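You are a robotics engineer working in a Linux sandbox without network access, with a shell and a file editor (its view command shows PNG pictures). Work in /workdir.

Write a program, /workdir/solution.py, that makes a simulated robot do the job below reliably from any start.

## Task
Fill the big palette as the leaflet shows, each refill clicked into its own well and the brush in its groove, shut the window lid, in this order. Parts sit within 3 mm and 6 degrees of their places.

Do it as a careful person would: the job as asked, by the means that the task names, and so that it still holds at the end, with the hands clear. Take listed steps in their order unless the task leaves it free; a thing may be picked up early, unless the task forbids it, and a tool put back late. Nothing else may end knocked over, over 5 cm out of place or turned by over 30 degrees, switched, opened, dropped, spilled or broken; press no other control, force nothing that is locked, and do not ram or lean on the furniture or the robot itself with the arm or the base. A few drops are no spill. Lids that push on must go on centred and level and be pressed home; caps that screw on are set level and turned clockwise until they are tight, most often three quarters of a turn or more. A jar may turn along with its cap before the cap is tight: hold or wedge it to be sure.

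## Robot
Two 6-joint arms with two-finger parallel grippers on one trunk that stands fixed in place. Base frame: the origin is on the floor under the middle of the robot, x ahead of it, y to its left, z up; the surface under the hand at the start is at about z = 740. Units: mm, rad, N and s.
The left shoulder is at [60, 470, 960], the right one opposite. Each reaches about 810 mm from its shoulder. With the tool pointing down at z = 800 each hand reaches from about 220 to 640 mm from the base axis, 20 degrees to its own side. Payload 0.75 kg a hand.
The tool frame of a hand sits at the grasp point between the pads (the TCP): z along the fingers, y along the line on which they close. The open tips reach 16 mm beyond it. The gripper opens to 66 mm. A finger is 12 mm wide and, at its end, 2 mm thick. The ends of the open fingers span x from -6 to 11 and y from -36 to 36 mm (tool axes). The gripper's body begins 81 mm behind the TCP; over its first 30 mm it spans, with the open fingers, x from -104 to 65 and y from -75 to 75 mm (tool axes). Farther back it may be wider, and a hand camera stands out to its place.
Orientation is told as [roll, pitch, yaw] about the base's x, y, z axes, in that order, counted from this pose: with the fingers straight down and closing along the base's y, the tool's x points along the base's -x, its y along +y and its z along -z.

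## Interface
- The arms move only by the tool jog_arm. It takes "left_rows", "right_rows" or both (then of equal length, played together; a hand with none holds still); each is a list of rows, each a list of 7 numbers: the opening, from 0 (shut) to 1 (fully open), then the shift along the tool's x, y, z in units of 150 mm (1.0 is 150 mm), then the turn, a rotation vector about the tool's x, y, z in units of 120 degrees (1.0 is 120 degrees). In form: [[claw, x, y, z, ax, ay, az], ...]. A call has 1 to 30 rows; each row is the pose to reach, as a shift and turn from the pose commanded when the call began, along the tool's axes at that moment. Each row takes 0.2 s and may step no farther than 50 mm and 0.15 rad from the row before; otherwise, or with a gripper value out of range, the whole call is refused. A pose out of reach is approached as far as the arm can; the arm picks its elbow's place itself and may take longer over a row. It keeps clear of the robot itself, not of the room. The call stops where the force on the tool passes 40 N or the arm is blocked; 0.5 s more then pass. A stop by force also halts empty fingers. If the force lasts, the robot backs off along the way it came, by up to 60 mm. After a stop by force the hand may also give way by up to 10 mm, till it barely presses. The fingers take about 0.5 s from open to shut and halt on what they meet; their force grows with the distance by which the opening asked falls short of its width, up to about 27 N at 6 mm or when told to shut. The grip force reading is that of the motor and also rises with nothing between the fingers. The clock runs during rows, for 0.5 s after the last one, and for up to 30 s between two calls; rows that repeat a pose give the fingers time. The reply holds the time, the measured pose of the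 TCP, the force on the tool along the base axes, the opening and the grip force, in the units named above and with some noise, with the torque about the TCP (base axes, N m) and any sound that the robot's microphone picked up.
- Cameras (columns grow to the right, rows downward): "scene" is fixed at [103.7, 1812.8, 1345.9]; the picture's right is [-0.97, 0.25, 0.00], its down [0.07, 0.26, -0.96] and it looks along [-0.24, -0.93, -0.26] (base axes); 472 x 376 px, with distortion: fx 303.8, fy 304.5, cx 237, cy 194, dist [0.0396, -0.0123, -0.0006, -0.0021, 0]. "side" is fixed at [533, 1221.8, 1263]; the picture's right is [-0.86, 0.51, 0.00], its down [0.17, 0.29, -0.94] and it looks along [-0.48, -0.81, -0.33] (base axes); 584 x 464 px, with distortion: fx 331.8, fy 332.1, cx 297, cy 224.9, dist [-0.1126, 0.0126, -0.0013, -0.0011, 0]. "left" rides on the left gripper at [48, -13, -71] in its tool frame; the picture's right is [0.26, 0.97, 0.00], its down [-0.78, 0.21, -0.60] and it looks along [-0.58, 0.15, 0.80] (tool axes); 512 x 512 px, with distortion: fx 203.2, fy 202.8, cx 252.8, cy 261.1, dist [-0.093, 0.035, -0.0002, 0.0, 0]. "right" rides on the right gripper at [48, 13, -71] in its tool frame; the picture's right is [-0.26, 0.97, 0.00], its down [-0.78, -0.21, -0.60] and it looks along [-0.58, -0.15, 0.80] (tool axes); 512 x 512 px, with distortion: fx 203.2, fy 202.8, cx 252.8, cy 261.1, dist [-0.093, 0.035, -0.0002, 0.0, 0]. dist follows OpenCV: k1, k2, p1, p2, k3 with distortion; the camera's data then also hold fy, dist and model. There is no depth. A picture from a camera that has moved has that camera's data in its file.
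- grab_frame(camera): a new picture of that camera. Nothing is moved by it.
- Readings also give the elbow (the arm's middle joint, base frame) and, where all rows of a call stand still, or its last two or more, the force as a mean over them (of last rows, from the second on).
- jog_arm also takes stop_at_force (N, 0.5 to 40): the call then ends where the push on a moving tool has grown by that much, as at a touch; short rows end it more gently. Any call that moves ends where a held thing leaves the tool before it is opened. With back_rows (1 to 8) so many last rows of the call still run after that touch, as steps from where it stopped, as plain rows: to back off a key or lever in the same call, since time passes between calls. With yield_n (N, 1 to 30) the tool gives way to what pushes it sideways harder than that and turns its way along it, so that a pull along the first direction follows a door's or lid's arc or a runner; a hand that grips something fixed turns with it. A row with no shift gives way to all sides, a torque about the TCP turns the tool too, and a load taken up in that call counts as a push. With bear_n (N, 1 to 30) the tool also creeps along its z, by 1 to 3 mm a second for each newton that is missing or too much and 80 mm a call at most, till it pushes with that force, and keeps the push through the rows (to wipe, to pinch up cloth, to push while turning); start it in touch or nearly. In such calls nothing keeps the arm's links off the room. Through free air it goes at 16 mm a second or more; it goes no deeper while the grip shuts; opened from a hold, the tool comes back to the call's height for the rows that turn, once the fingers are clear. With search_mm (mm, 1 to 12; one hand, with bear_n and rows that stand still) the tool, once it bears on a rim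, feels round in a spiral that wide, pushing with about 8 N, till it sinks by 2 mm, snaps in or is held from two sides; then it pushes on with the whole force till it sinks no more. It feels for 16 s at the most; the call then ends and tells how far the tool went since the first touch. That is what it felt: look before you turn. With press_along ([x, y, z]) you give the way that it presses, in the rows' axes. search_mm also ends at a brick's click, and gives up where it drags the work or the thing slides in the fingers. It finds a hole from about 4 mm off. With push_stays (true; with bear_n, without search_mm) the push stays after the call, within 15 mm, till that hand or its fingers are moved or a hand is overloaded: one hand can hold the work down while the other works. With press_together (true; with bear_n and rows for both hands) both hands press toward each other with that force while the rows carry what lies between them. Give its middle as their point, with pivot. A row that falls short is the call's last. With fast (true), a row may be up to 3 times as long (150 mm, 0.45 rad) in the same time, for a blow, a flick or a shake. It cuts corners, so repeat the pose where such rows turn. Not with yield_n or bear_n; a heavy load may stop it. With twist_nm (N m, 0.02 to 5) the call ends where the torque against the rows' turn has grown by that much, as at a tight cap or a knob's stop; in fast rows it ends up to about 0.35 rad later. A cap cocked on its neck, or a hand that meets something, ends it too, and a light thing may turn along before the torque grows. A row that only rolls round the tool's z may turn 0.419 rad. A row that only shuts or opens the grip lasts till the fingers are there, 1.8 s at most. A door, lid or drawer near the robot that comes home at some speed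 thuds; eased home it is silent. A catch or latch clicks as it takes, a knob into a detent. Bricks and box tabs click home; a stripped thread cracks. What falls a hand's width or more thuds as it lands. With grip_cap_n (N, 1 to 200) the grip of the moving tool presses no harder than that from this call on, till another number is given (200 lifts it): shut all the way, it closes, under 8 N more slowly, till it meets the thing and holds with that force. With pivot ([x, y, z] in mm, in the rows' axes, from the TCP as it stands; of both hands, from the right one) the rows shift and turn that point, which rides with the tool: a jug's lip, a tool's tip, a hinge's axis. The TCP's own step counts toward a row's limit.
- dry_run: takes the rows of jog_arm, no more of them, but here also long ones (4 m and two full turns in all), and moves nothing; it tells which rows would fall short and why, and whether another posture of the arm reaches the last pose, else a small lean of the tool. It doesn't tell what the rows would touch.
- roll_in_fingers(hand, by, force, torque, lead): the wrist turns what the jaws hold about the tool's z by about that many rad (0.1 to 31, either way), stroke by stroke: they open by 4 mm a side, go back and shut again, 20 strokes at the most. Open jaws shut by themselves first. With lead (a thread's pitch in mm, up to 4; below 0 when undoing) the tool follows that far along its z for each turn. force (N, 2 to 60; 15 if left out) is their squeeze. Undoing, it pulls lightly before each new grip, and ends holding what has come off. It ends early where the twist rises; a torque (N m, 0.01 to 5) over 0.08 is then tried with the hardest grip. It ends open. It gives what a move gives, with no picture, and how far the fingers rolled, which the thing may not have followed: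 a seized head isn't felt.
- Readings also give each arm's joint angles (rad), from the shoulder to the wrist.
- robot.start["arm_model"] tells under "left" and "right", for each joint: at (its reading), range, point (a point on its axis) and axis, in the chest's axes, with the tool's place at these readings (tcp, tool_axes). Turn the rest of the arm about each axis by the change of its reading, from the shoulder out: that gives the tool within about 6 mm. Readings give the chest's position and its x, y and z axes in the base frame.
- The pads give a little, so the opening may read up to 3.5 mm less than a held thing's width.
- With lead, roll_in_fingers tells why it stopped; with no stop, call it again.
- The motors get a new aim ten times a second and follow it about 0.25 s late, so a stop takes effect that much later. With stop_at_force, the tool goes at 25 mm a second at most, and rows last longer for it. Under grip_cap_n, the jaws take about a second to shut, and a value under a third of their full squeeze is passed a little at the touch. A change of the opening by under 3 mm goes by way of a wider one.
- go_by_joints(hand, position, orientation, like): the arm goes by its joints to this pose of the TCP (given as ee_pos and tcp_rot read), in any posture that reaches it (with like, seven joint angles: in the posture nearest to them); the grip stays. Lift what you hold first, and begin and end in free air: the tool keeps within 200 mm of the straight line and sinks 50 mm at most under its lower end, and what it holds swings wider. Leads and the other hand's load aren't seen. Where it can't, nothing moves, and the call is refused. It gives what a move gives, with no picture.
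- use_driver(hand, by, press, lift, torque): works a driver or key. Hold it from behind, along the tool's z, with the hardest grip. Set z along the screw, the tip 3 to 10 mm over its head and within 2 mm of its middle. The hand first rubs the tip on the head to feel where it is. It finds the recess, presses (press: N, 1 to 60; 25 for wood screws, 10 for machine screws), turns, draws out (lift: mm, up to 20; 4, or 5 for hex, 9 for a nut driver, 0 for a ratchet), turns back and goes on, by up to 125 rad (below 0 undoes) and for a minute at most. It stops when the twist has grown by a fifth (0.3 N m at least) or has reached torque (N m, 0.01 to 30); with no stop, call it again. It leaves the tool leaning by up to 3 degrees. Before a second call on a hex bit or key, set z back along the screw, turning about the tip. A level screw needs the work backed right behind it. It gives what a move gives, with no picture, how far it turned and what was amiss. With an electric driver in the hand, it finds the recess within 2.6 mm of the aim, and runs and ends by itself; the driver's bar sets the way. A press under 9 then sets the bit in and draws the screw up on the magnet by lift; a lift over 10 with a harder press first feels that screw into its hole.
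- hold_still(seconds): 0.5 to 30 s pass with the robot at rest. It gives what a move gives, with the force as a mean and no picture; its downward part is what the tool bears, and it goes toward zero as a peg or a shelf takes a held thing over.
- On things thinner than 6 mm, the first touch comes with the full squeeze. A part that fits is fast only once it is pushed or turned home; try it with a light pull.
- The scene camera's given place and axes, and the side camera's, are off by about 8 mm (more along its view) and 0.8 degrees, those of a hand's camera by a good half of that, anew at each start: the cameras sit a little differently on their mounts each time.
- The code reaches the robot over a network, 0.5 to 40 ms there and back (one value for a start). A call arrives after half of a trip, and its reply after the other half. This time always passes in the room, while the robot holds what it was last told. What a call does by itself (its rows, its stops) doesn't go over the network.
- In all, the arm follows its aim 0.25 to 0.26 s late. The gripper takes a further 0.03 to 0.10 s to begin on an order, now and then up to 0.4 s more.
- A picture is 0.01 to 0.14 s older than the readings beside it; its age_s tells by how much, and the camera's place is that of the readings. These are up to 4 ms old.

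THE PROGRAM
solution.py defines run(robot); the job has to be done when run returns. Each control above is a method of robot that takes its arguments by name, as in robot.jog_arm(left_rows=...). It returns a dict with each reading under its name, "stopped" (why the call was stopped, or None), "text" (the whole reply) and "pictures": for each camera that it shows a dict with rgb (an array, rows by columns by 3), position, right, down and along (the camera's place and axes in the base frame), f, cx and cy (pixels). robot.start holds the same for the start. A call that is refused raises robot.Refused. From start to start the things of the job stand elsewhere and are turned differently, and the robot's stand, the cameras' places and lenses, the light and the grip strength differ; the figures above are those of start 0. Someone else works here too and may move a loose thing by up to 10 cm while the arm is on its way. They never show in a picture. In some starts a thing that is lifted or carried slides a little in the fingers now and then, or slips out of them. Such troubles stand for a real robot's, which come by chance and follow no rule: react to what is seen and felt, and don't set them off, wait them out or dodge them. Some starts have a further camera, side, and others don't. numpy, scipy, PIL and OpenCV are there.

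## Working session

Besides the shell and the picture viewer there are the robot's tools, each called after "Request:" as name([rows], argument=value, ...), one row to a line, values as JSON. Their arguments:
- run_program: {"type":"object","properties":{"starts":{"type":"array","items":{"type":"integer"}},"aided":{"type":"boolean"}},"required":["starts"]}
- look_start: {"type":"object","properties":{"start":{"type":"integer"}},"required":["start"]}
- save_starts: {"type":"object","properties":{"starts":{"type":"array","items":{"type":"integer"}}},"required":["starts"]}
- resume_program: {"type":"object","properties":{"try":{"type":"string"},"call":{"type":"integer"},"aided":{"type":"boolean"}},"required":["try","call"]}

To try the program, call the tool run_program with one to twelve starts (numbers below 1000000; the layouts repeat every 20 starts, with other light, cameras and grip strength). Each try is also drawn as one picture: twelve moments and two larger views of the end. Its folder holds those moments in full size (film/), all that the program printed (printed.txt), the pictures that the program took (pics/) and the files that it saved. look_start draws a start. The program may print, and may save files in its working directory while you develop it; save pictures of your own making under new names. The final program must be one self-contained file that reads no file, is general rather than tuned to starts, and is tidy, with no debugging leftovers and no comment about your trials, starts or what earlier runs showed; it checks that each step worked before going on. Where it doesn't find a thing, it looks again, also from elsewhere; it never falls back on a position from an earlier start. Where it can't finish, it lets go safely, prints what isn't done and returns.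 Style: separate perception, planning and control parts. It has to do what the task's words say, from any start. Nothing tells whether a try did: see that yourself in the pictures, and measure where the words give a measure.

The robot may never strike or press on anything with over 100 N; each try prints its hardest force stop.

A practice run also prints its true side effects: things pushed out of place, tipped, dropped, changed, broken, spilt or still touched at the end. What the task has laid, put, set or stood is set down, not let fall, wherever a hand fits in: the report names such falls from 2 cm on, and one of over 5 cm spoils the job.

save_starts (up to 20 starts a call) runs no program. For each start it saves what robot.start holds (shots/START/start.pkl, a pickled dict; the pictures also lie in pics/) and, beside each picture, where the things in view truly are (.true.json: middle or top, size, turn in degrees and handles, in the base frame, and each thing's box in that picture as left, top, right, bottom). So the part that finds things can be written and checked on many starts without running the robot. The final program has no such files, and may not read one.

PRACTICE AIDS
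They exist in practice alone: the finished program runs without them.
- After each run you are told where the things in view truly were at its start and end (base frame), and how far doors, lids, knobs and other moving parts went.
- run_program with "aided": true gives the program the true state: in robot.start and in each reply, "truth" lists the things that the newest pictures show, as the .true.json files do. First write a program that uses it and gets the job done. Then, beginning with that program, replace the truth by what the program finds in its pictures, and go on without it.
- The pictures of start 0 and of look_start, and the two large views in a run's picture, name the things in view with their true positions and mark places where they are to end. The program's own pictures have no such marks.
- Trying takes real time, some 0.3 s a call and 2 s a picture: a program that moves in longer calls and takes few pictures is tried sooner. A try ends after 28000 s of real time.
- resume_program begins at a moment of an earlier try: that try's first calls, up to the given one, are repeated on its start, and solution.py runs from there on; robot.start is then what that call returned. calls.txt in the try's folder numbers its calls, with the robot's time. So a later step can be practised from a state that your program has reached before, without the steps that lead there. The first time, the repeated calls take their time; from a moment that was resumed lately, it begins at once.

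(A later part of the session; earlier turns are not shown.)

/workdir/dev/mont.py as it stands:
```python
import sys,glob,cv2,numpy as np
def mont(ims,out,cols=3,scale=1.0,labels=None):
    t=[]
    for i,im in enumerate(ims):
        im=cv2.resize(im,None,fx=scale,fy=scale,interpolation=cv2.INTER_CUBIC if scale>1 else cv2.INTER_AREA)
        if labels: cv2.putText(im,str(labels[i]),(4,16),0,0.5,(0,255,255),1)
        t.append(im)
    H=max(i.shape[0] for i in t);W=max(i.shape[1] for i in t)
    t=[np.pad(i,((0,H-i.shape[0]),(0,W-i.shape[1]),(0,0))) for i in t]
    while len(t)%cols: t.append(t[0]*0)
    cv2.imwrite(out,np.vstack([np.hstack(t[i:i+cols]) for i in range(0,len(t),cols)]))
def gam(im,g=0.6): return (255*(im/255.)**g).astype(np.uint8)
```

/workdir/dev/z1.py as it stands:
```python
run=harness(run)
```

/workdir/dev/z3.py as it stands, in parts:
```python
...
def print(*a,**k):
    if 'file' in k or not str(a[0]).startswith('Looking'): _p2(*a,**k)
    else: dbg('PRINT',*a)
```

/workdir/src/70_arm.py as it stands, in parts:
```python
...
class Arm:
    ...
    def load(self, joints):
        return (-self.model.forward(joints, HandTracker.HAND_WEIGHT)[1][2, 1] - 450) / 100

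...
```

```bash
cd /workdir/dev && cat > t1.py <<'E'
from lib import *
np.set_printoptions(precision=0,suppress=True)
for p in sorted(glob.glob('/workdir/runs/0[23]*/log.pkl'))[-8:]:
    L=[l for l in pickle.load(open(p,'rb')) if l[0]=='lag']
    if not L: continue
    print(p.split('/')[-2]);ids={}
    for l in L:
        if abs(l[5][0])>0.45: print('  ',ids.setdefault(l[1],len(ids)),l[2],'waist travel %.2f'%l[5][0],l[6]*1e3);ids['n']=ids.get('n',0)+1
        if ids.get('n',0)>5: break
E
python3 t1.py
```

```text
029_start100
   0 move waist travel -1.14 [-12.  -9.  12.  24.  -8. -18.]
029_start102
   0 move waist travel -0.99 [-14.  -9.   8.  20.  -9. -12.]
029_start107
   0 move waist travel -0.89 [-10.  -8.  19.  18.  -5. -10.]
029_start117
   0 move waist travel -1.15 [-16.  -2.  18.  25.  -1. -15.]
030_start100
   0 move waist travel -1.14 [-10.  -3.   6.  22.  -2. -16.]
   2 move waist travel -0.78 [-3. 16. -2. 11. -5. -4.]
   0 move waist travel 0.58 [ -8. -10.  11.   5.   2. -13.]
   0 move waist travel -0.95 [-11.  -8.  24.  21.  -7.  -9.]
   2 move waist travel -0.97 [-4.  6. 10. 15.  2. -0.]
   0 move waist travel 0.70 [ -3. -12.   5.   2.   4.   3.]
030_start105
   0 move waist travel -1.03 [-0. -7. 12. 19. -1.  2.]
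   2 move waist travel -0.70 [-13.  11.  -0.  14.  -9. -10.]
   0 move waist travel 0.47 [ -6.  -6.  -3.  11.  10. -12.]
   0 move waist travel -0.87 [-6. -7. 13. 18. -0. -7.]
   2 move waist travel 0.48 [-1. -1. -0. -1. 10.  1.]
   2 move waist travel -0.86 [-1.  6. 16. 10. -2.  2.]
030_start107
   0 move waist travel -0.95 [-10.  -7.  17.  18.  -3. -15.]
   2 move waist travel -0.60 [ 5.  7. -0.  3.  3.  8.]
   0 move waist travel 0.49 [ -5. -18.  24.   5.  -8. -10.]
   0 move waist travel -0.98 [-18.  -4.  28.  19. -10. -16.]
   2 move waist travel -0.92 [-7. -7. 14.  9. -6. -8.]
   0 move waist travel -1.11 [ 15.  30. -33.  -2.  12.  10.]
030_start117
   0 move waist travel -1.14 [-14.   1.  17.  21.  -2. -11.]
   2 move waist travel -0.54 [-0.  7. -3.  6. -5. -1.]
   0 move waist travel 0.53 [ -5. -12.  17.  11.  -8.  -7.]
   0 move waist travel -0.90 [-14.  -7.  24.  26. -11. -12.]
   2 move waist travel 0.46 [ -4.   1.  -0. -10.   8.  -2.]
   2 move waist travel -0.70 [ 2.  5. -1.  4. -3.  0.]
```

```bash
cd /workdir && cat src/*.py > solution.py && sed -n '200,520p' src/80_job.py; grep -n "def lies_in_seat" -A22 src/50_find.py
```

```text
    def check_grip(self):
        if not self.holds():
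            raise Trouble(f"the {self.part.shape.name} is not between the fingers")

    def over(self, place):
        """The pose above a place at which the part clears all else."""
        shape = self.part.shape
        lowest = place[2, 3] - shape.height - shape.half_x * math.sin(tilt_of(place))
        return raised(place, max(self.CARRY_CLEARANCE - lowest, 12))

    def approach(self):
        """Look at the part from just above; tell if it lies as the grip was planned for."""
        arm, part, planned = self.arm, self.part, self.part.place
        arm.claw = (self.width + ROOM_TO_GRIP) / FULL_OPENING
        self.work.travel(arm, raised(planned @ self.grip, self.HOVER))
        view = self.work.look(arm)
        self.accept(view, fit_lying(view, part))
        miss = inverse(planned) @ part.place
        return np.linalg.norm(miss[:3, 3]) < 8 and tilt_of(miss) < 10 * DEG

    def take(self):
        arm, part, goal = self.arm, self.part, self.part.place @ self.grip
        arm.move(raised(goal, 9))
        arm.move(goal, stride=5.0)
        arm.settle(goal, (1.2, 1.2, 0.8), tries=6)
        arm.grip(0, grip_cap_n=self.GRIP_FORCE)
        self.origin, self.held = part.place, inverse(arm.hand) @ part.place
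        self.held[1, 3] = 0

    def bring(self, place, into_seat):
        """Carry the part over a place in the palette's frame; return the hand's goal for it."""
        work, arm, part, goal = self.work, self.arm, self.part, self.work.palette @ place
        stops = self.over(part.place), self.over(goal), raised(goal, 11)
        for stop, stride in zip(stops, (8.0, 20.0, 8.0)):
            self.check_grip()
            try:
                arm.move(stop @ inverse(self.held), stride=stride)
            finally:
                part.place = arm.hand @ self.held
        self.check_grip()
        view = work.look(arm, [part], needs_palette=into_seat)
        part.place = arm.hand @ self.held
        self.accept(view, fit_held(view, part))
        self.held = inverse(arm.hand) @ part.place
        return aligned(arm.hand, part, work.palette @ place)

    def lay(self, goal, into_seat):
        """Lower the part and let go of it. At its seat, nudge it home with light pushes."""
        arm, aim, clicked_in = self.arm, goal, self.work.ears.clicked_in
        for tries_left in (2, 1, 0):
            arm.settle(raised(aim, 5.0), (0.7, 0.7, 1.2), tries=6)
            arm.move(raised(aim, 1.5), free=False)
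            arm.push(goal, 2)
            miss = step_between(goal, arm.hand)[:3]
            is_off = np.abs(miss[:2]).max() > 1.4 and (miss[2] > 1.2 or self.part.shape is BRUSH)
            if self.work.ears.clicked_in > clicked_in or not (into_seat and is_off and tries_left):
                break
            aim = pose(-0.6 * miss * (1, 1, 0)) @ aim
            arm.move(raised(arm.hand, 5.0), free=False)
        for force in (2, 3, 4) * into_seat:
            miss = step_between(goal, arm.hand)[:3]
            is_home = np.abs(miss[:2]).max() < 0.7 and miss[2] < 2.2
            if self.work.ears.clicked_in > clicked_in or is_home:
                break
            arm.push(goal, force)
        arm.push(arm.hand, 1)
        self.let_go()

    def let_go(self):
        hand = self.arm.hand
        self.arm.grip(self.width + ROOM_TO_RELEASE)
        self.arm.move(raised(hand, self.HOVER), free=False, stride=8.0)
        self.work.doubt_palette(1.5, 0.7)

    def put_back(self):
        """After a trouble, set the part down where it was taken, if it is still held."""
        arm, to_hand = self.arm, inverse(self.held)
        if not self.holds():
            return self.let_go()
        stops = self.over(arm.hand @ self.held), self.over(self.origin)
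        arm.move(*(stop @ to_hand for stop in stops), stride=20.0)
        arm.move(raised(self.origin, 9) @ to_hand)
        self.part.place = self.origin
        return self.lay(self.origin @ to_hand, False)

    def move_to(self, place, into_seat):
        """Take the part, lay it at a place in the palette's frame, and see where it lies."""
        clicked_in = self.work.ears.clicked_in
        self.take()
        if self.work.ears.clicked_in > clicked_in:
            self.let_go()
            raise Trouble(f"the {self.part.shape.name} snapped in as it was gripped")
        try:
            self.lay(self.bring(place, into_seat), into_seat)
        except Trouble:
            self.put_back()
            raise
        self.part.place = self.work.palette @ place
        view = self.work.look(self.arm, [self.part], needs_palette=into_seat)
        self.part.place = self.work.palette @ place
        doubt = spread((2.5, 2.5, 0.8), (3, 3, 0.01 if self.part.shape is ROUND else 2))
        self.accept(view, fit_part(view, self.part, doubt))


class Filler:
    """Puts the parts into the palette. The sounds tell how many refills are clicked in."""

    TRIES = 10

    def __init__(self, workplace):
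        self.work, self.ears = workplace, workplace.ears
        self.heard, self.pressed_in_vain = 0, None

    @property
    def refills(self):
        return [part for part in self.work.seated if part.shape is not BRUSH]

    def press(self, arm, part, forces):
        """Press on a refill with the shut fingertips till it clicks, keeping the hand's lean."""
        tilt, clicked_in = math.asin(-arm.hand[2, 0]), self.ears.clicked_in
        goal = pose((self.work.palette @ part.seat)[:3, 3], arm.hand[:3, :3])
        goal = goal @ pose((-TIP_HALF_WIDTH * np.clip(tilt / (5 * DEG), -1, 1), 0, 0))
        arm.grip(0)
        self.work.travel(arm, raised(goal, 6))
        arm.settle(raised(goal, 6), (1.5, 1.5, 2.0), tries=3)
        arm.move(raised(goal, 1.5), free=False)
        for force in forces:
            arm.push(goal, force)
            if self.ears.clicked_in > clicked_in:
                break
        arm.push(arm.hand, 1)
        arm.move(raised(goal, Handling.HOVER), free=False, stride=10.0)
        self.work.doubt_palette(1.0, 0.5)

    def press_loose_refills(self, due):
        """If a refill was heard to pop out, press on one after the other till so many are in."""
        work = self.work
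        for part in reversed(self.refills):
            if self.ears.clicked_in < due and "pop" in self.ears.sounds[self.heard:]:
                arm = work.use(work.nearer_side(part.place[:3, 3]))
                arm.claw = 1.0
                work.travel(arm, viewpoint(arm.tracker.shoulder, part.place[:3, 3], 30.0))
                work.look(arm)
                self.press(arm, part, (7, 12))
        if self.ears.clicked_in < due:
            raise Trouble("a refill does not click in")
        self.heard = len(self.ears.sounds)

    def lies_home(self, part):
        has_clicked = self.ears.clicked_in > len(self.refills)
        return is_in_seat(part, self.work.palette, slack=3.0 * has_clicked)

    def advance(self, part):
        """Bring a part into its seat, or to a stand that is on its way."""
        work, name = self.work, part.shape.name
        trackers = {side: arm.tracker for side, arm in work.arms.items()}
        transfer, stand = next_transfer(trackers, part, work.palette, work.parts)
        if transfer is None:
            raise Trouble(f"the {name} lies out of reach")
        handling = Handling(work, part, transfer)
        if not handling.approach():
            return
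        if part is self.pressed_in_vain or not self.lies_home(part):
            self.pressed_in_vain = None
            if stand is not None:
                handling.move_to(inverse(work.palette) @ stand @ transfer.turned, False)
                return
            handling.move_to(part.seat @ transfer.turned, True)
            if not self.lies_home(part):
                raise Trouble(f"the {name} does not lie in its place")
        if part.shape is not BRUSH and self.ears.clicked_in <= len(self.refills):
            self.pressed_in_vain = part
            self.press(handling.arm, part, (7, 11, 15, 20))
        self.press_loose_refills(len(self.refills) + (part.shape is not BRUSH))
        part.is_seated, self.pressed_in_vain = True, None

    def seat(self, part):
        is_lost = False
        for _ in range(self.TRIES):
            try:
                if is_lost:
                    self.work.seek_part(part)
                self.advance(part)
                is_lost = False
            except NotFound:
                raise
            except Trouble as trouble:
                print(f"Looking again: {trouble}.")
                is_lost = True
            if part.is_seated:
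                return
        raise Trouble(f"one {part.shape.name} would not go into its place")

    def fill(self, parts):
        """Seat these parts in their order, until a look shows all of them in place."""
        work = self.work
        for _ in range(3):
            for part in parts:
                if not part.is_seated:
                    self.seat(part)
            view = work.look_over_palette()
            for part in work.seated:
                part.is_seated = lies_in_seat(view, part, work.palette)
            if all(part.is_seated for part in parts):
                return
        raise Trouble("not all parts stay in their places")


class LidCloser:
    """Shuts the lid: raises it by its side wall till it stands, then lowers it on a finger."""

    UPRIGHT, TRIES = 84 * DEG, 5

    def __init__(self, workplace):
        self.work, self.arm, self.way = workplace, None, 1.0

    def move(self, *hands, **options):
        self.arm.move(*(self.work.palette @ hand for hand in hands), **options)

    def stand_up(self):
        work, arm, pinch = self.work, self.arm, pinch_on_lid(self.way, math.pi)
        arm.claw = 24 / FULL_OPENING
        self.move(hand_pose((75, self.way * 90, 45), 0, 10 * DEG))
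        work.look(arm, needs_palette=True)
        self.move(raised(pinch, 22))
        self.move(raised(pinch, 10))
        self.move(pinch, stride=5.0)
        arm.settle(work.palette @ pinch, (2.0, 1.0, 1.0), tries=5)
        arm.grip(0, grip_cap_n=5.0)
        work.safe_height = 2 * LID.half_x + 25
        try:
            for angles in np.array_split(np.linspace(math.pi, self.UPRIGHT, 25)[1:], 2):
                if not 1.2 < arm.opening < 6:
                    raise Trouble("the lid is not between the fingers")
                self.move(*(pinch_on_lid(self.way, angle) for angle in angles), free=False)
        finally:
            arm.grip(20)
            arm.move(arm.hand @ pose((0, 0, -35)), free=False, stride=10.0)
            work.doubt_palette(4.0, 2.0)
        halfway = step_between(self.beside, inverse(work.palette) @ arm.hand) / 2
        self.move(nudged(self.beside, halfway + (-15, 40 * self.way, 10, 0, 0, 0)))

    @property
    def beside(self):
        """The hand's pose next to the standing lid."""
        return fork_on_lid(self.way, self.UPRIGHT + 15 * DEG, 0, -40) @ pose((0, self.way * 15, 0))

    def lower(self):
        work, arm, way = self.work, self.arm, self.way
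        arm.claw = 1.0
        self.move(self.beside)
        work.look(arm, needs_palette=True)
        self.move(fork_on_lid(way, self.UPRIGHT, 12, -10), fork_on_lid(way, self.UPRIGHT, 12),
                  stride=8.0)
        arm.grip(0, grip_cap_n=3.0)
        if arm.opening < 5:
            arm.grip(FULL_OPENING)
            self.move(self.beside)
            raise Trouble("the lid does not stand")
        for opening, first, last in ((26, 78, 60), (40, 55, 30), (54, 26, 9)):
            arm.claw, angles = opening / FULL_OPENING, np.linspace(first, last, 7) * DEG
            self.move(*(fork_on_lid(way, angle, opening) for angle in angles), free=False)
        low = fork_on_lid(way, 9 * DEG, 54)
        way_out = [pose((0, way * out, -min(out / 2, 4))) @ low for out in range(2, 18, 2)]
        self.move(*way_out, free=False)
        self.move(pose((0, way * 20, 35)) @ low, free=False, stride=8.0)
        work.doubt_palette(2.0, 1.0)

    def press(self):
        """Press on the lid's front wall; tell if that is as low as a shut lid's."""
        work, arm = self.work, self.arm
        top = hand_pose((3 - PALETTE.half_x, self.way * 20, LID.height), 0)
        arm.claw = 0.0
        self.move(raised(top, 35))
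        self.move(raised(top, 10))
        arm.settle(work.palette @ raised(top, 7), (1.5, 2.0, 2.0), tries=3)
        self.move(raised(top, 1), free=False, stride=4.0)
        for force in (4, 8, 12):
            arm.push(work.palette @ top, force)
        height = arm.hand[2, 3]
        arm.push(arm.hand, 1)
        self.move(raised(top, 40), free=False, stride=10.0)
        return abs(height - LID.height) < 2.5

    def advance(self, heard):
        """Look at the lid and take the step that is due; tell if it is shut and latched."""
        work = self.work
        view = work.look_over_palette()
        self.arm = work.use(work.nearer_side(work.palette[:3, 3]))
        self.way = math.copysign(1, carry(inverse(work.palette), self.arm.tracker.shoulder)[1])
        signs = ("click" in work.ears.sounds[heard:], shows_lid_at(view, work.palette, 0.0))
        if all(signs) or (any(signs) and self.press()):
            return True
        if any(signs):
            raise Trouble("the lid does not lie flat")
        if shows_lid_at(view, work.palette, math.pi):
            self.stand_up()
        else:
            work.travel(self.arm, work.palette @ self.beside)
        self.lower()
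        return False

    def shut(self):
        heard = len(self.work.ears.sounds)
        persist(lambda: self.advance(heard), self.TRIES, "the lid would not shut")
281:def lies_in_seat(view, part, palette):
282-    """Tells if a view still shows a seated part. What the fingers hide is taken to lie there."""
283-    fit = fit_part(view, part, spread((1, 1, 0.5), (1, 1, 0.01 if part.shape is ROUND else 1)))
284-    seen = replace(part, place=fit.place)
285-    return fit.sought < 20 or (fit.share > 0.3 and has_its_colours(view, seen, 2 * SAME_COLOUR)
286-                               and is_in_seat(seen, palette, slack=1.0))
287-
288-
289-def is_in_seat(part, palette, slack=0.0):
290-    """Tells if both ends of a part lie over their places."""
291-    miss = inverse(palette @ part.seat) @ part.place
292-    symmetry = 2 * math.pi if part.shape is BRUSH else math.pi
293-    swing = 0 if part.shape is ROUND else abs(wrapped(yaw_of(miss), symmetry)) * part.shape.half_x
294-    return max(abs(miss[0, 3]), abs(miss[1, 3]) + swing) < 1.8 + slack
295-
296-
297-def is_hollow(view, part):
298-    """Tells an empty well from a dark refill, which has a white rim."""
299-    around = view.median_colour(carry(part.place, part.shape.outline(4.0, 4.0)[0]))
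300-    if np.hypot(*part.colour[1:]) > 12 or part.colour[0] > max(BOARD_LIGHTNESS, around[0] + 12):
301-        return False
302-    rings = [view.colours(carry(part.place, part.shape.outline(2.5, grow)[0]))[:, 0]
303-             for grow in (-1.0, -0.4, 0.2)]
```

```bash
cd /workdir && cat src/*.py dev/z0.py dev/z1.py > solution.py
```

```text
(no output)
```

Request:
run_program(starts=[557,624,200,219,535], aided=true)

```text
start 557: the program ran to its end; ended at 710 s after 483 calls; force stops 0; side effects: none; picture: runs/040_start557/film.png
truly, at the start (base frame, mm): pink eye brush middle [475.0, -380.0, 761.0], turned 0.0 degrees; pearl highlighter refill middle [475.0, 122.0, 759.0], turned -90.0 degrees; gold highlighter refill middle [385.0, 55.0, 759.0], turned -90.0 degrees; copper highlighter refill middle [565.0, 122.0, 759.0], turned -90.0 degrees; rose highlighter refill middle [565.0, 55.0, 759.0], turned -90.0 degrees; lilac highlighter refill middle [385.0, 122.0, 759.0], turned -90.0 degrees; bronze highlighter refill middle [475.0, 55.0, 759.0], turned -90.0 degrees; ivory eyeshadow refill middle [475.0, -322.0, 759.0], turned 90.0 degrees; peach eyeshadow refill middle [509.0, -262.0, 759.0], turned 90.0 degrees; cherry eyeshadow refill middle [543.0, -322.0, 759.0], turned 90.0 degrees; plum eyeshadow refill middle [373.0, -262.0, 759.0], turned 90.0 degrees; navy eyeshadow refill middle [407.0, -322.0, 759.0], turned 90.0 degrees; moss eyeshadow refill middle [577.0, -262.0, 759.0], turned 90.0 degrees; charcoal eyeshadow refill middle [441.0, -262.0, 759.0], turned 90.0 degrees; window lid middle [545.0, -110.0, 750.0], turned to 180.0 degrees (shut 0.0, open 180.0); big refill palette middle [407.0, -110.0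, 754.0], turned -90.0 degrees
truly, at the end (base frame, mm): pink eye brush middle [415.0, -111.0, 758.0], turned -89.0 degrees; pearl highlighter refill middle [366.0, -23.0, 758.0], turned -90.0 degrees; gold highlighter refill middle [367.0, -58.0, 758.0], turned -90.0 degrees; copper highlighter refill middle [367.0, -93.0, 758.0], turned -90.0 degrees; rose highlighter refill middle [367.0, -128.0, 758.0], turned -89.0 degrees; lilac highlighter refill middle [367.0, -163.0, 758.0], turned -89.0 degrees; bronze highlighter refill middle [368.0, -197.0, 758.0], turned -90.0 degrees; ivory eyeshadow refill middle [449.0, -18.0, 758.0], turned 87.0 degrees; peach eyeshadow refill middle [449.0, -49.0, 758.0], turned 90.0 degrees; cherry eyeshadow refill middle [449.0, -79.0, 758.0], turned 91.0 degrees; plum eyeshadow refill middle [450.0, -110.0, 758.0], turned 88.0 degrees; navy eyeshadow refill middle [450.0, -140.0, 758.0], turned 89.0 degrees; moss eyeshadow refill middle [450.0, -171.0, 758.0], turned 88.0 degrees; charcoal eyeshadow refill middle [450.0, -202.0, 758.0], turned 90.0 degrees; window lid middle [402.0, -110.0, 766.0], turned to -0.0 degrees (shut 0.0, open 180.0); white wash cloth middle [605.0, -542.0, 759.0]
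truly, parts that move: window lid turns from 0 (shut) to 180 (open) degrees: 180 at the start, -0 to 180 on the way, -0 at the end
Done: the refills and the brush are in place, and the lid is shut.
calls 483 sim 710.0 real 680 cpu 74 {'grab_frame': 68, 'jog_arm': 473} []

start 624: the program ran to its end; ended at 621 s after 437 calls; force stops 0; side effects: none; picture: runs/040_start624/film.png
truly, at the start (base frame, mm): pink eye brush middle [375.0, -380.0, 761.0], turned 0.0 degrees; pearl highlighter refill middle [375.0, 122.0, 759.0], turned -90.0 degrees; gold highlighter refill middle [285.0, 55.0, 759.0], turned -90.0 degrees; copper highlighter refill middle [465.0, 122.0, 759.0], turned -90.0 degrees; rose highlighter refill middle [465.0, 55.0, 759.0], turned -90.0 degrees; lilac highlighter refill middle [285.0, 122.0, 759.0], turned -90.0 degrees; bronze highlighter refill middle [375.0, 55.0, 759.0], turned -90.0 degrees; ivory eyeshadow refill middle [375.0, -322.0, 759.0], turned 90.0 degrees; peach eyeshadow refill middle [409.0, -262.0, 759.0], turned 90.0 degrees; cherry eyeshadow refill middle [443.0, -322.0, 759.0], turned 90.0 degrees; plum eyeshadow refill middle [273.0, -262.0, 759.0], turned 90.0 degrees; navy eyeshadow refill middle [307.0, -322.0, 759.0], turned 90.0 degrees; moss eyeshadow refill middle [477.0, -262.0, 759.0], turned 90.0 degrees; charcoal eyeshadow refill middle [341.0, -262.0, 759.0], turned 90.0 degrees; window lid middle [445.0, -110.0, 750.0], turned to 180.0 degrees (shut 0.0, open 180.0); big refill palette middle [307.0, -110.0, 754.0], turned -90.0 degrees
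truly, at the end (base frame, mm): pink eye brush middle [319.0, -110.0, 758.0], turned -89.0 degrees; pearl highlighter refill middle [271.0, -23.0, 758.0], turned -90.0 degrees; gold highlighter refill middle [271.0, -58.0, 758.0], turned -90.0 degrees; copper highlighter refill middle [271.0, -93.0, 758.0], turned -90.0 degrees; rose highlighter refill middle [272.0, -128.0, 758.0], turned -90.0 degrees; lilac highlighter refill middle [272.0, -163.0, 758.0], turned -89.0 degrees; bronze highlighter refill middle [272.0, -197.0, 758.0], turned -90.0 degrees; ivory eyeshadow refill middle [354.0, -18.0, 758.0], turned 91.0 degrees; peach eyeshadow refill middle [354.0, -49.0, 758.0], turned 92.0 degrees; cherry eyeshadow refill middle [354.0, -79.0, 758.0], turned 91.0 degrees; plum eyeshadow refill middle [354.0, -110.0, 758.0], turned 92.0 degrees; navy eyeshadow refill middle [354.0, -141.0, 758.0], turned 91.0 degrees; moss eyeshadow refill middle [354.0, -171.0, 758.0], turned 90.0 degrees; charcoal eyeshadow refill middle [354.0, -202.0, 758.0], turned 86.0 degrees; window lid middle [307.0, -110.0, 766.0], turned to -0.0 degrees (shut 0.0, open 180.0); white wash cloth middle [505.0, -542.0, 759.0]
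truly, parts that move: window lid turns from 0 (shut) to 180 (open) degrees: 180 at the start, -0 to 180 on the way, -0 at the end
Done: the refills and the brush are in place, and the lid is shut.
calls 437 sim 620.8 real 605 cpu 73 {'grab_frame': 61, 'jog_arm': 413} []

start 200: the program ran to its end; ended at 634 s after 469 calls; force stops 0; side effects: none; picture: runs/040_start200/film.png
truly, at the start (base frame, mm): pink eye brush middle [375.0, -330.0, 761.0], turned 0.0 degrees; pearl highlighter refill middle [375.0, 172.0, 759.0], turned -90.0 degrees; gold highlighter refill middle [285.0, 105.0, 759.0], turned -90.0 degrees; copper highlighter refill middle [465.0, 172.0, 759.0], turned -90.0 degrees; rose highlighter refill middle [465.0, 105.0, 759.0], turned -90.0 degrees; lilac highlighter refill middle [285.0, 172.0, 759.0], turned -90.0 degrees; bronze highlighter refill middle [375.0, 105.0, 759.0], turned -90.0 degrees; ivory eyeshadow refill middle [375.0, -272.0, 759.0], turned 90.0 degrees; peach eyeshadow refill middle [409.0, -212.0, 759.0], turned 90.0 degrees; cherry eyeshadow refill middle [443.0, -272.0, 759.0], turned 90.0 degrees; plum eyeshadow refill middle [273.0, -212.0, 759.0], turned 90.0 degrees; navy eyeshadow refill middle [307.0, -272.0, 759.0], turned 90.0 degrees; moss eyeshadow refill middle [477.0, -212.0, 759.0], turned 90.0 degrees; charcoal eyeshadow refill middle [341.0, -212.0, 759.0], turned 90.0 degrees; window lid middle [445.0, -60.0, 750.0], turned to 180.0 degrees (shut 0.0, open 180.0); big refill palette middle [307.0, -60.0, 754.0], turned -90.0 degrees
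truly, at the end (base frame, mm): pink eye brush middle [314.0, -59.0, 758.0], turned -92.0 degrees; pearl highlighter refill middle [270.0, 28.0, 758.0], turned -92.0 degrees; gold highlighter refill middle [269.0, -6.0, 758.0], turned -91.0 degrees; copper highlighter refill middle [268.0, -41.0, 758.0], turned -92.0 degrees; rose highlighter refill middle [267.0, -76.0, 758.0], turned -92.0 degrees; lilac highlighter refill middle [266.0, -111.0, 758.0], turned -92.0 degrees; bronze highlighter refill middle [265.0, -145.0, 758.0], turned -92.0 degrees; peach eyeshadow refill middle [352.0, 0.0, 758.0], turned 89.0 degrees; plum eyeshadow refill middle [350.0, -61.0, 758.0], turned 89.0 degrees; navy eyeshadow refill middle [349.0, -92.0, 758.0], turned 86.0 degrees; moss eyeshadow refill middle [348.0, -122.0, 758.0], turned 89.0 degrees; charcoal eyeshadow refill middle [347.0, -153.0, 758.0], turned 89.0 degrees; window lid middle [303.0, -60.0, 766.0], turned to -0.0 degrees (shut 0.0, open 180.0); white wash cloth middle [505.0, -491.0, 759.0]; white tray middle [325.0, -712.0, 757.0], turned -90.0 degrees
truly, parts that move: window lid turns from 0 (shut) to 180 (open) degrees: 180 at the start, -0 to 180 on the way, -0 at the end
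Done: the refills and the brush are in place, and the lid is shut.
calls 469 sim 633.8 real 623 cpu 67 {'grab_frame': 58, 'jog_arm': 441} []

start 219: the program ran to its end; ended at 609 s after 439 calls; force stops 0; side effects: none; picture: runs/040_start219/film.png
truly, at the start (base frame, mm): pink eye brush middle [425.0, -330.0, 761.0], turned 0.0 degrees; pearl highlighter refill middle [425.0, 172.0, 759.0], turned -90.0 degrees; gold highlighter refill middle [335.0, 105.0, 759.0], turned -90.0 degrees; copper highlighter refill middle [515.0, 172.0, 759.0], turned -90.0 degrees; rose highlighter refill middle [515.0, 105.0, 759.0], turned -90.0 degrees; lilac highlighter refill middle [335.0, 172.0, 759.0], turned -90.0 degrees; bronze highlighter refill middle [425.0, 105.0, 759.0], turned -90.0 degrees; ivory eyeshadow refill middle [425.0, -272.0, 759.0], turned 90.0 degrees; peach eyeshadow refill middle [459.0, -212.0, 759.0], turned 90.0 degrees; cherry eyeshadow refill middle [493.0, -272.0, 759.0], turned 90.0 degrees; plum eyeshadow refill middle [323.0, -212.0, 759.0], turned 90.0 degrees; navy eyeshadow refill middle [357.0, -272.0, 759.0], turned 90.0 degrees; moss eyeshadow refill middle [527.0, -212.0, 759.0], turned 90.0 degrees; charcoal eyeshadow refill middle [391.0, -212.0, 759.0], turned 90.0 degrees; window lid middle [495.0, -60.0, 750.0], turned to 180.0 degrees (shut 0.0, open 180.0); big refill palette middle [357.0, -60.0, 754.0], turned -90.0 degrees
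truly, at the end (base frame, mm): pink eye brush middle [366.0, -60.0, 758.0], turned -91.0 degrees; pearl highlighter refill middle [320.0, 27.0, 758.0], turned -90.0 degrees; gold highlighter refill middle [320.0, -8.0, 758.0], turned -91.0 degrees; copper highlighter refill middle [320.0, -42.0, 758.0], turned -90.0 degrees; rose highlighter refill middle [319.0, -77.0, 758.0], turned -90.0 degrees; lilac highlighter refill middle [319.0, -112.0, 758.0], turned -90.0 degrees; bronze highlighter refill middle [319.0, -147.0, 758.0], turned -91.0 degrees; ivory eyeshadow refill middle [403.0, 31.0, 758.0], turned 90.0 degrees; peach eyeshadow refill middle [402.0, 1.0, 758.0], turned 90.0 degrees; cherry eyeshadow refill middle [402.0, -30.0, 758.0], turned 90.0 degrees; plum eyeshadow refill middle [402.0, -61.0, 758.0], turned 98.0 degrees; navy eyeshadow refill middle [402.0, -91.0, 758.0], turned 90.0 degrees; moss eyeshadow refill middle [401.0, -122.0, 758.0], turned 89.0 degrees; charcoal eyeshadow refill middle [401.0, -152.0, 758.0], turned 90.0 degrees; window lid middle [355.0, -60.0, 766.0], turned to -0.0 degrees (shut 0.0, open 180.0); white wash cloth middle [555.0, -492.0, 759.0]
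truly, parts that move: window lid turns from 0 (shut) to 180 (open) degrees: 180 at the start, -0 to 180 on the way, -0 at the end
Done: the refills and the brush are in place, and the lid is shut.
calls 439 sim 609.2 real 610 cpu 70 {'grab_frame': 59, 'jog_arm': 416} []

start 535: the program ran to its end; ended at 626 s after 440 calls; force stops 0; side effects: none; picture: runs/040_start535/film.png
truly, at the start (base frame, mm): pink eye brush middle [375.0, -430.0, 761.0], turned 0.0 degrees; pearl highlighter refill middle [375.0, 72.0, 759.0], turned -90.0 degrees; gold highlighter refill middle [285.0, 5.0, 759.0], turned -90.0 degrees; copper highlighter refill middle [465.0, 72.0, 759.0], turned -90.0 degrees; rose highlighter refill middle [465.0, 5.0, 759.0], turned -90.0 degrees; lilac highlighter refill middle [285.0, 72.0, 759.0], turned -90.0 degrees; bronze highlighter refill middle [375.0, 5.0, 759.0], turned -90.0 degrees; ivory eyeshadow refill middle [375.0, -372.0, 759.0], turned 90.0 degrees; peach eyeshadow refill middle [409.0, -312.0, 759.0], turned 90.0 degrees; cherry eyeshadow refill middle [443.0, -372.0, 759.0], turned 90.0 degrees; plum eyeshadow refill middle [273.0, -312.0, 759.0], turned 90.0 degrees; navy eyeshadow refill middle [307.0, -372.0, 759.0], turned 90.0 degrees; moss eyeshadow refill middle [477.0, -312.0, 759.0], turned 90.0 degrees; charcoal eyeshadow refill middle [341.0, -312.0, 759.0], turned 90.0 degrees; window lid middle [445.0, -160.0, 750.0], turned to 180.0 degrees (shut 0.0, open 180.0); big refill palette middle [307.0, -160.0, 754.0], turned -90.0 degrees
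truly, at the end (base frame, mm): pink eye brush middle [317.0, -161.0, 758.0], turned -90.0 degrees; pearl highlighter refill middle [269.0, -74.0, 758.0], turned -90.0 degrees; gold highlighter refill middle [270.0, -109.0, 758.0], turned -90.0 degrees; copper highlighter refill middle [270.0, -143.0, 758.0], turned -90.0 degrees; rose highlighter refill middle [270.0, -178.0, 758.0], turned -90.0 degrees; lilac highlighter refill middle [270.0, -213.0, 758.0], turned -90.0 degrees; bronze highlighter refill middle [270.0, -248.0, 758.0], turned -90.0 degrees; ivory eyeshadow refill middle [352.0, -69.0, 758.0], turned 90.0 degrees; peach eyeshadow refill middle [352.0, -99.0, 758.0], turned 89.0 degrees; cherry eyeshadow refill middle [352.0, -130.0, 758.0], turned 90.0 degrees; plum eyeshadow refill middle [352.0, -161.0, 758.0], turned 90.0 degrees; navy eyeshadow refill middle [352.0, -191.0, 758.0], turned 91.0 degrees; moss eyeshadow refill middle [353.0, -222.0, 758.0], turned 89.0 degrees; charcoal eyeshadow refill middle [353.0, -252.0, 758.0], turned 91.0 degrees; window lid middle [305.0, -161.0, 766.0], turned to -0.0 degrees (shut 0.0, open 180.0); white wash cloth middle [505.0, -592.0, 759.0]
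truly, parts that move: window lid turns from 0 (shut) to 180 (open) degrees: 180 at the start, -0 to 180 on the way, -0 at the end
Done: the refills and the brush are in place, and the lid is shut.
calls 440 sim 625.5 real 618 cpu 68 {'jog_arm': 423, 'grab_frame': 62} []
```

```bash
cd /workdir && cat src/*.py > solution.py && cd dev && cat mont.py | head -20 && cat > t1.py <<'E'
import glob,json
for r in ('035_start557','035_start624','031_start200','031_start208','031_start219'):
    out=[]
    for f in sorted(glob.glob(f'/workdir/runs/{r}/pics/*.json')):
        n=f.split('/')[-1][:-5]
        if n.startswith('000'): continue
        p=json.load(open(f))['position'];out.append(f'{n[:5]}:{p[2]-756:.0f}')
    print(r,' '.join(out[:48]))
E
python3 t1.py
```

```text
import sys,glob,cv2,numpy as np
def mont(ims,out,cols=3,scale=1.0,labels=None):
    t=[]
    for i,im in enumerate(ims):
        im=cv2.resize(im,None,fx=scale,fy=scale,interpolation=cv2.INTER_CUBIC if scale>1 else cv2.INTER_AREA)
        if labels: cv2.putText(im,str(labels[i]),(4,16),0,0.5,(0,255,255),1)
        t.append(im)
    H=max(i.shape[0] for i in t);W=max(i.shape[1] for i in t)
    t=[np.pad(i,((0,H-i.shape[0]),(0,W-i.shape[1]),(0,0))) for i in t]
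    while len(t)%cols: t.append(t[0]*0)
    cv2.imwrite(out,np.vstack([np.hstack(t[i:i+cols]) for i in range(0,len(t),cols)]))
def gam(im,g=0.6): return (255*(im/255.)**g).astype(np.uint8)
035_start557 001_l:388 002_r:380 006_l:255 011_r:229 014_r:227 016_r:229 021_l:231 024_l:129 034_l:114 054_l:127 059_r:198 062_r:118 071_r:106 085_r:122 097_l:130 107_l:115 119_l:129 128_l:126 143_l:116 152_l:130 163_l:121 170_l:111 179_l:124 185_r:125 193_r:110 200_r:125 213_l:127 221_l:114 230_l:127 235_r:123 243_r:115 256_r:126 262_l:126 269_l:112 277_l:125 283_r:123 291_r:114 300_r:128 309_r:126 318_r:109 328_r:123 338_r:125 346_r:106 362_r:121 372_r:123 384_r:110 400_r:122 409_r:119
035_start624 001_l:382 002_r:414 007_r:227 010_r:228 012_r:229 017_l:223 020_l:103 033_l:90 050_l:107 064_r:99 079_r:87 093_r:100 108_l:122 118_l:113 131_l:129 140_l:125 148_l:110 160_l:126 165_r:200 168_r:116 176_r:101 187_r:117 199_r:131 208_r:113 224_r:129 235_r:132 247_r:113 260_r:129 269_r:124 278_r:110 287_r:124 297_r:123 305_r:109 314_r:124 323_r:120 332_r:106 343_r:117 352_r:112 359_r:105 370_r:120 378_r:118 386_r:105 393_r:120 403_r:118 412_r:105 423_r:119 432_r:112 439_r:105
031_start200 001_l:361 002_r:357 007_r:230 010_r:230 012_r:231 017_l:226 020_l:111 030_l:98 055_l:112 066_l:102 074_l:93 087_l:107 090_l:101 105_l:89 113_l:103 125_l:126 135_l:112 148_l:124 151_l:125 160_l:115 168_l:126 181_r:130 195_r:111 206_r:127 209_r:199 211_r:118 220_r:103 230_r:120 241_r:128 250_r:116 260_r:130 268_r:126 277_r:112 290_r:124 301_r:123 313_r:108 325_r:123 333_r:115 342_r:112 349_r:122 357_r:118 365_r:103 375_r:118 385_r:120 394_r:106 409_r:119 417_r:111 425_r:107
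031_start208 001_l:316 002_r:364 006_r:284 009_r:230 011_r:229 014_r:229 019_l:226 022_l:124 031_l:105 059_l:120 064_r:196 067_r:199 070_r:120 080_r:107 090_r:119 100_r:112 114_r:96 123_r:111 135_l:127 147_l:107 154_l:123 159_r:130 170_r:116 182_r:129 192_r:124 200_r:114 212_r:126 214_r:127 224_r:113 232_r:126 242_r:119 251_r:103 258_r:119 267_r:120 280_r:103 290_r:117 299_r:116 307_r:103 317_r:118 326_r:117 334_r:103 350_r:115 358_r:118 366_r:103 373_r:115 381_r:117 391_r:102 400_r:115
031_start219 001_l:316 002_r:413 006_r:227 009_r:224 011_r:223 016_l:227 019_l:120 031_l:104 050_l:120 063_l:121 073_l:108 086_l:123 097_l:122 112_l:109 130_l:124 139_l:125 148_l:113 156_l:128 168_l:126 182_l:112 195_l:125 197_l:123 206_l:112 217_l:125 222_r:194 224_r:123 236_r:107 246_r:121 254_r:123 268_r:111 282_r:123 292_r:121 299_r:111 315_r:125 317_r:122 326_r:109 339_r:121 347_r:119 357_r:105 368_r:118 370_r:117 378_r:102 387_r:114 397_r:118 404_r:106 411_r:121 421_r:117 429_r:103
```

```bash
cd /workdir/dev && cat > t1.py <<'E'
from mont import *
L=[('035_start557','034_left'),('035_start557','054_left'),('035_start557','062_right'),
('035_start624','148_left'),('035_start624','160_left'),('035_start624','168_right'),
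('031_start200','195_right'),('031_start200','206_right'),('031_start200','211_right'),
('031_start208','031_left'),('031_start208','059_left'),('031_start208','070_right'),
('031_start219','206_left'),('031_start219','217_left'),('031_start219','224_right')]
ims=[gam(cv2.imread(f'/workdir/runs/{r}/pics/{n}.png'),.7)[130:330,130:380] for r,n in L]
mont(ims,'/workdir/v/a.png',3,1.7,[r[4:]+' '+n for r,n in L])
E
python3 t1.py
```

```text
(no output)
```

View /workdir/v/a.png

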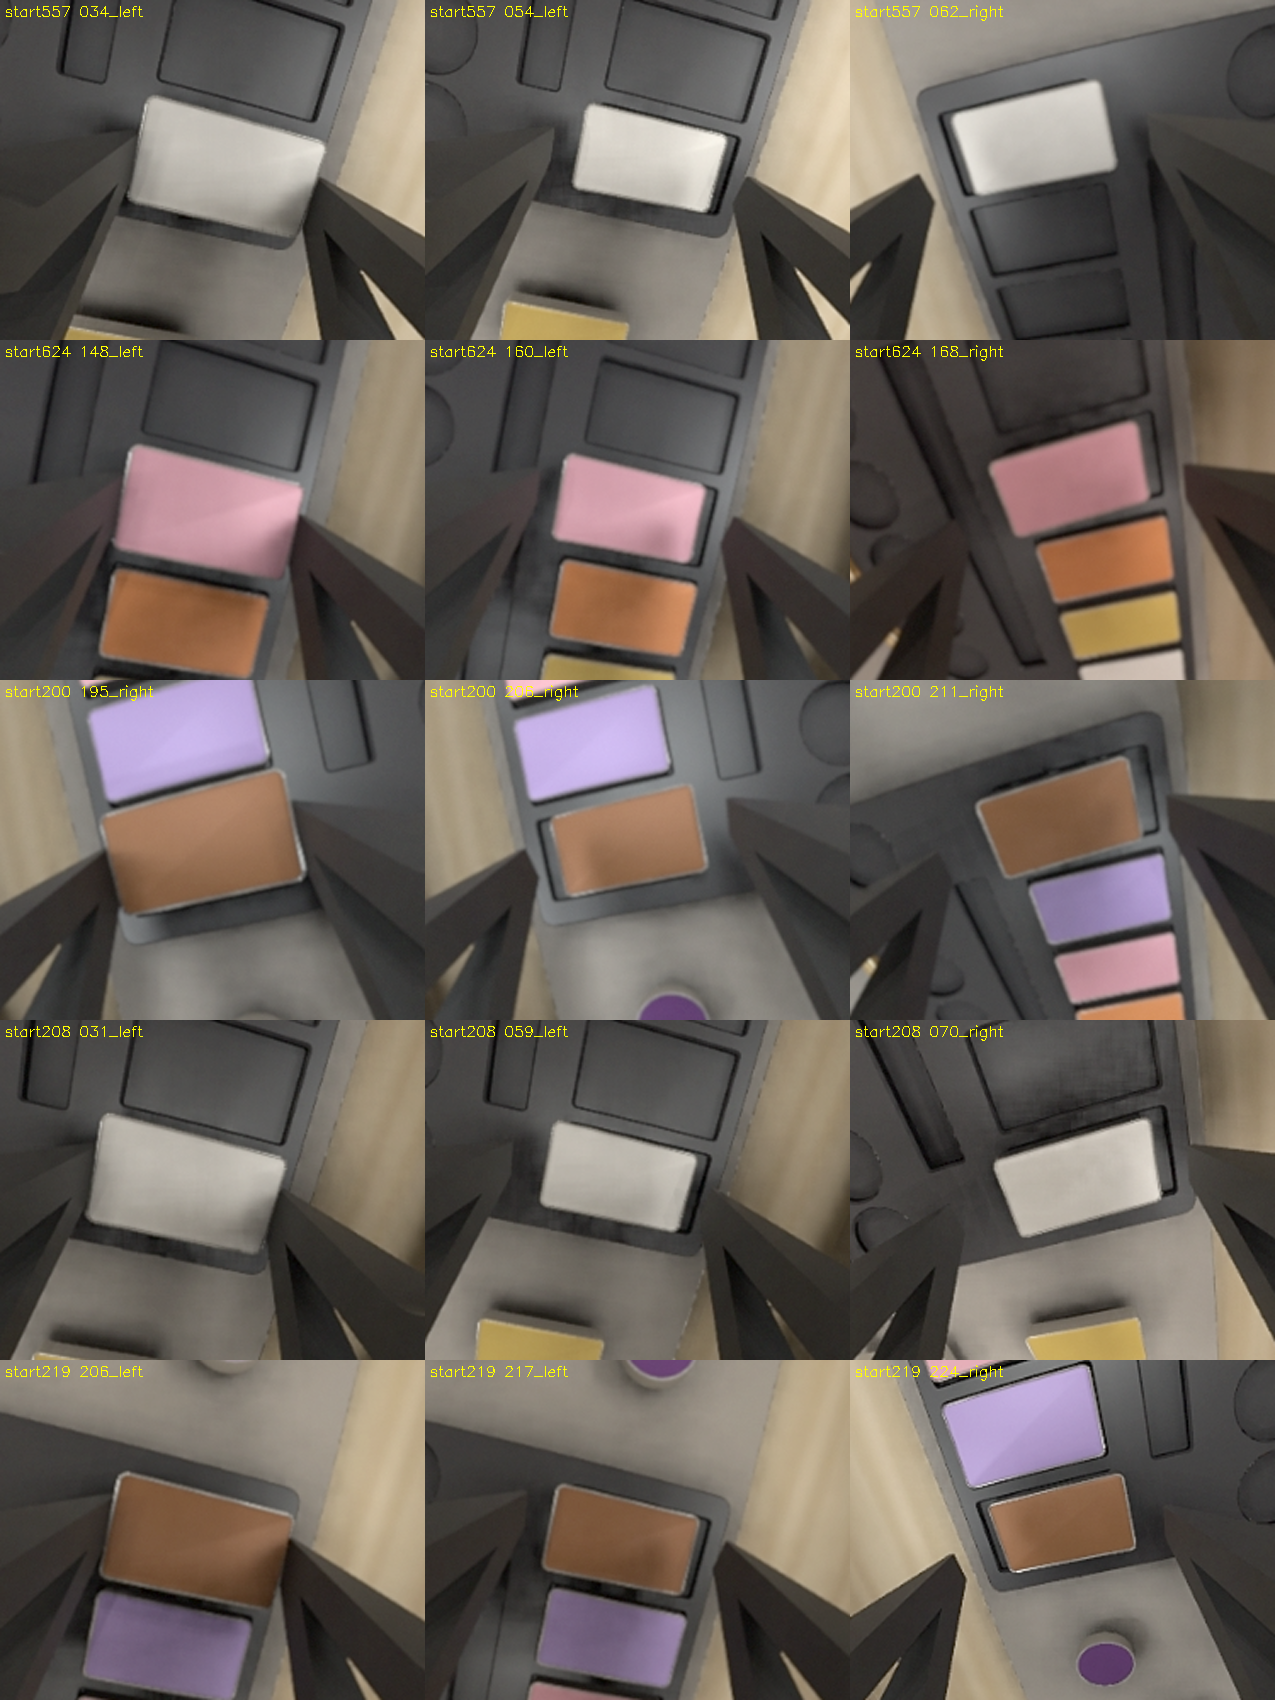

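```bash
cd /workdir && cat src/*.py > solution.py && awk 'length>100' solution.py | wc -l && python3 - <<'E'
import ast,re,collections
s=open('solution.py').read();t=ast.parse(s)
words=collections.Counter(re.findall(r'[A-Za-z_]\w*',s))
names=set()
for n in ast.walk(t):
    if isinstance(n,(ast.FunctionDef,ast.ClassDef)): names.add(n.name)
    if isinstance(n,ast.Name) and isinstance(n.ctx,ast.Store): names.add(n.id)
    if isinstance(n,ast.alias): names.add(n.asname or n.name)
print('unused',[n for n in names if words[n]<2])
E
grep -n -i -E "truth|open\(|pickle|trial|debug|earlier run|start [0-9]|TODO|go_by" solution.py; sed -n 1,22p solution.py; grep -n "def bend_elbow" -A13 solution.py; md5sum solution.py; cp solution.py dev/solution_final.py
```

```text
0
unused ['__getitem__', '__len__']
"""Fills a make-up palette as its leaflet shows, and shuts the lid.

Perception fits the edges of known shapes to the pictures of the hand cameras. It gives the poses of
the parts and of each hand relative to the palette, and it reads the order from the leaflet.
Planning chooses viewpoints, hands and grips. Control moves the soft arms, and checks each step by
sight, by the width of the grip and by the sounds of the catches.
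"""

import math
import re
from dataclasses import dataclass, replace
from itertools import product

import cv2
import numpy as np
from scipy.linalg import block_diag
from scipy.ndimage import gaussian_filter1d
from scipy.optimize import linear_sum_assignment
from scipy.spatial import ConvexHull
from scipy.spatial.transform import Rotation

DEG = math.pi / 180
1384:    def bend_elbow(self):
1385-        """Draw in a nearly straight arm, whose elbow might else fold the wrong way.
1386-
1387-        The hand tips to the end of the wrist's range first, so that only the right way is left."""
1388-        if self.joints[2] >= self.STRAIGHT_ELBOW:
1389-            return
1390-        bend = (self.BENT_ELBOW - self.joints[2]) * np.array([0, -0.57, 1, 0, 0, 0])
1391-        tipped, level = self.joints.copy(), self.joints + bend
1392-        tipped[4], level[4] = self.model.limits[4, 1], level[4] - bend.sum()
1393-        self.play([tipped, tipped + bend / 4, tipped + bend / 2, level, level])
1394-        if self.joints[2] < self.STRAIGHT_ELBOW:
1395-            raise Trouble(f"the {self.side} elbow did not bend")
1396-
1397-    def path(self, goals, stride):
fa7d72ca7fee46ce99c889227f4e5e52  solution.py
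```

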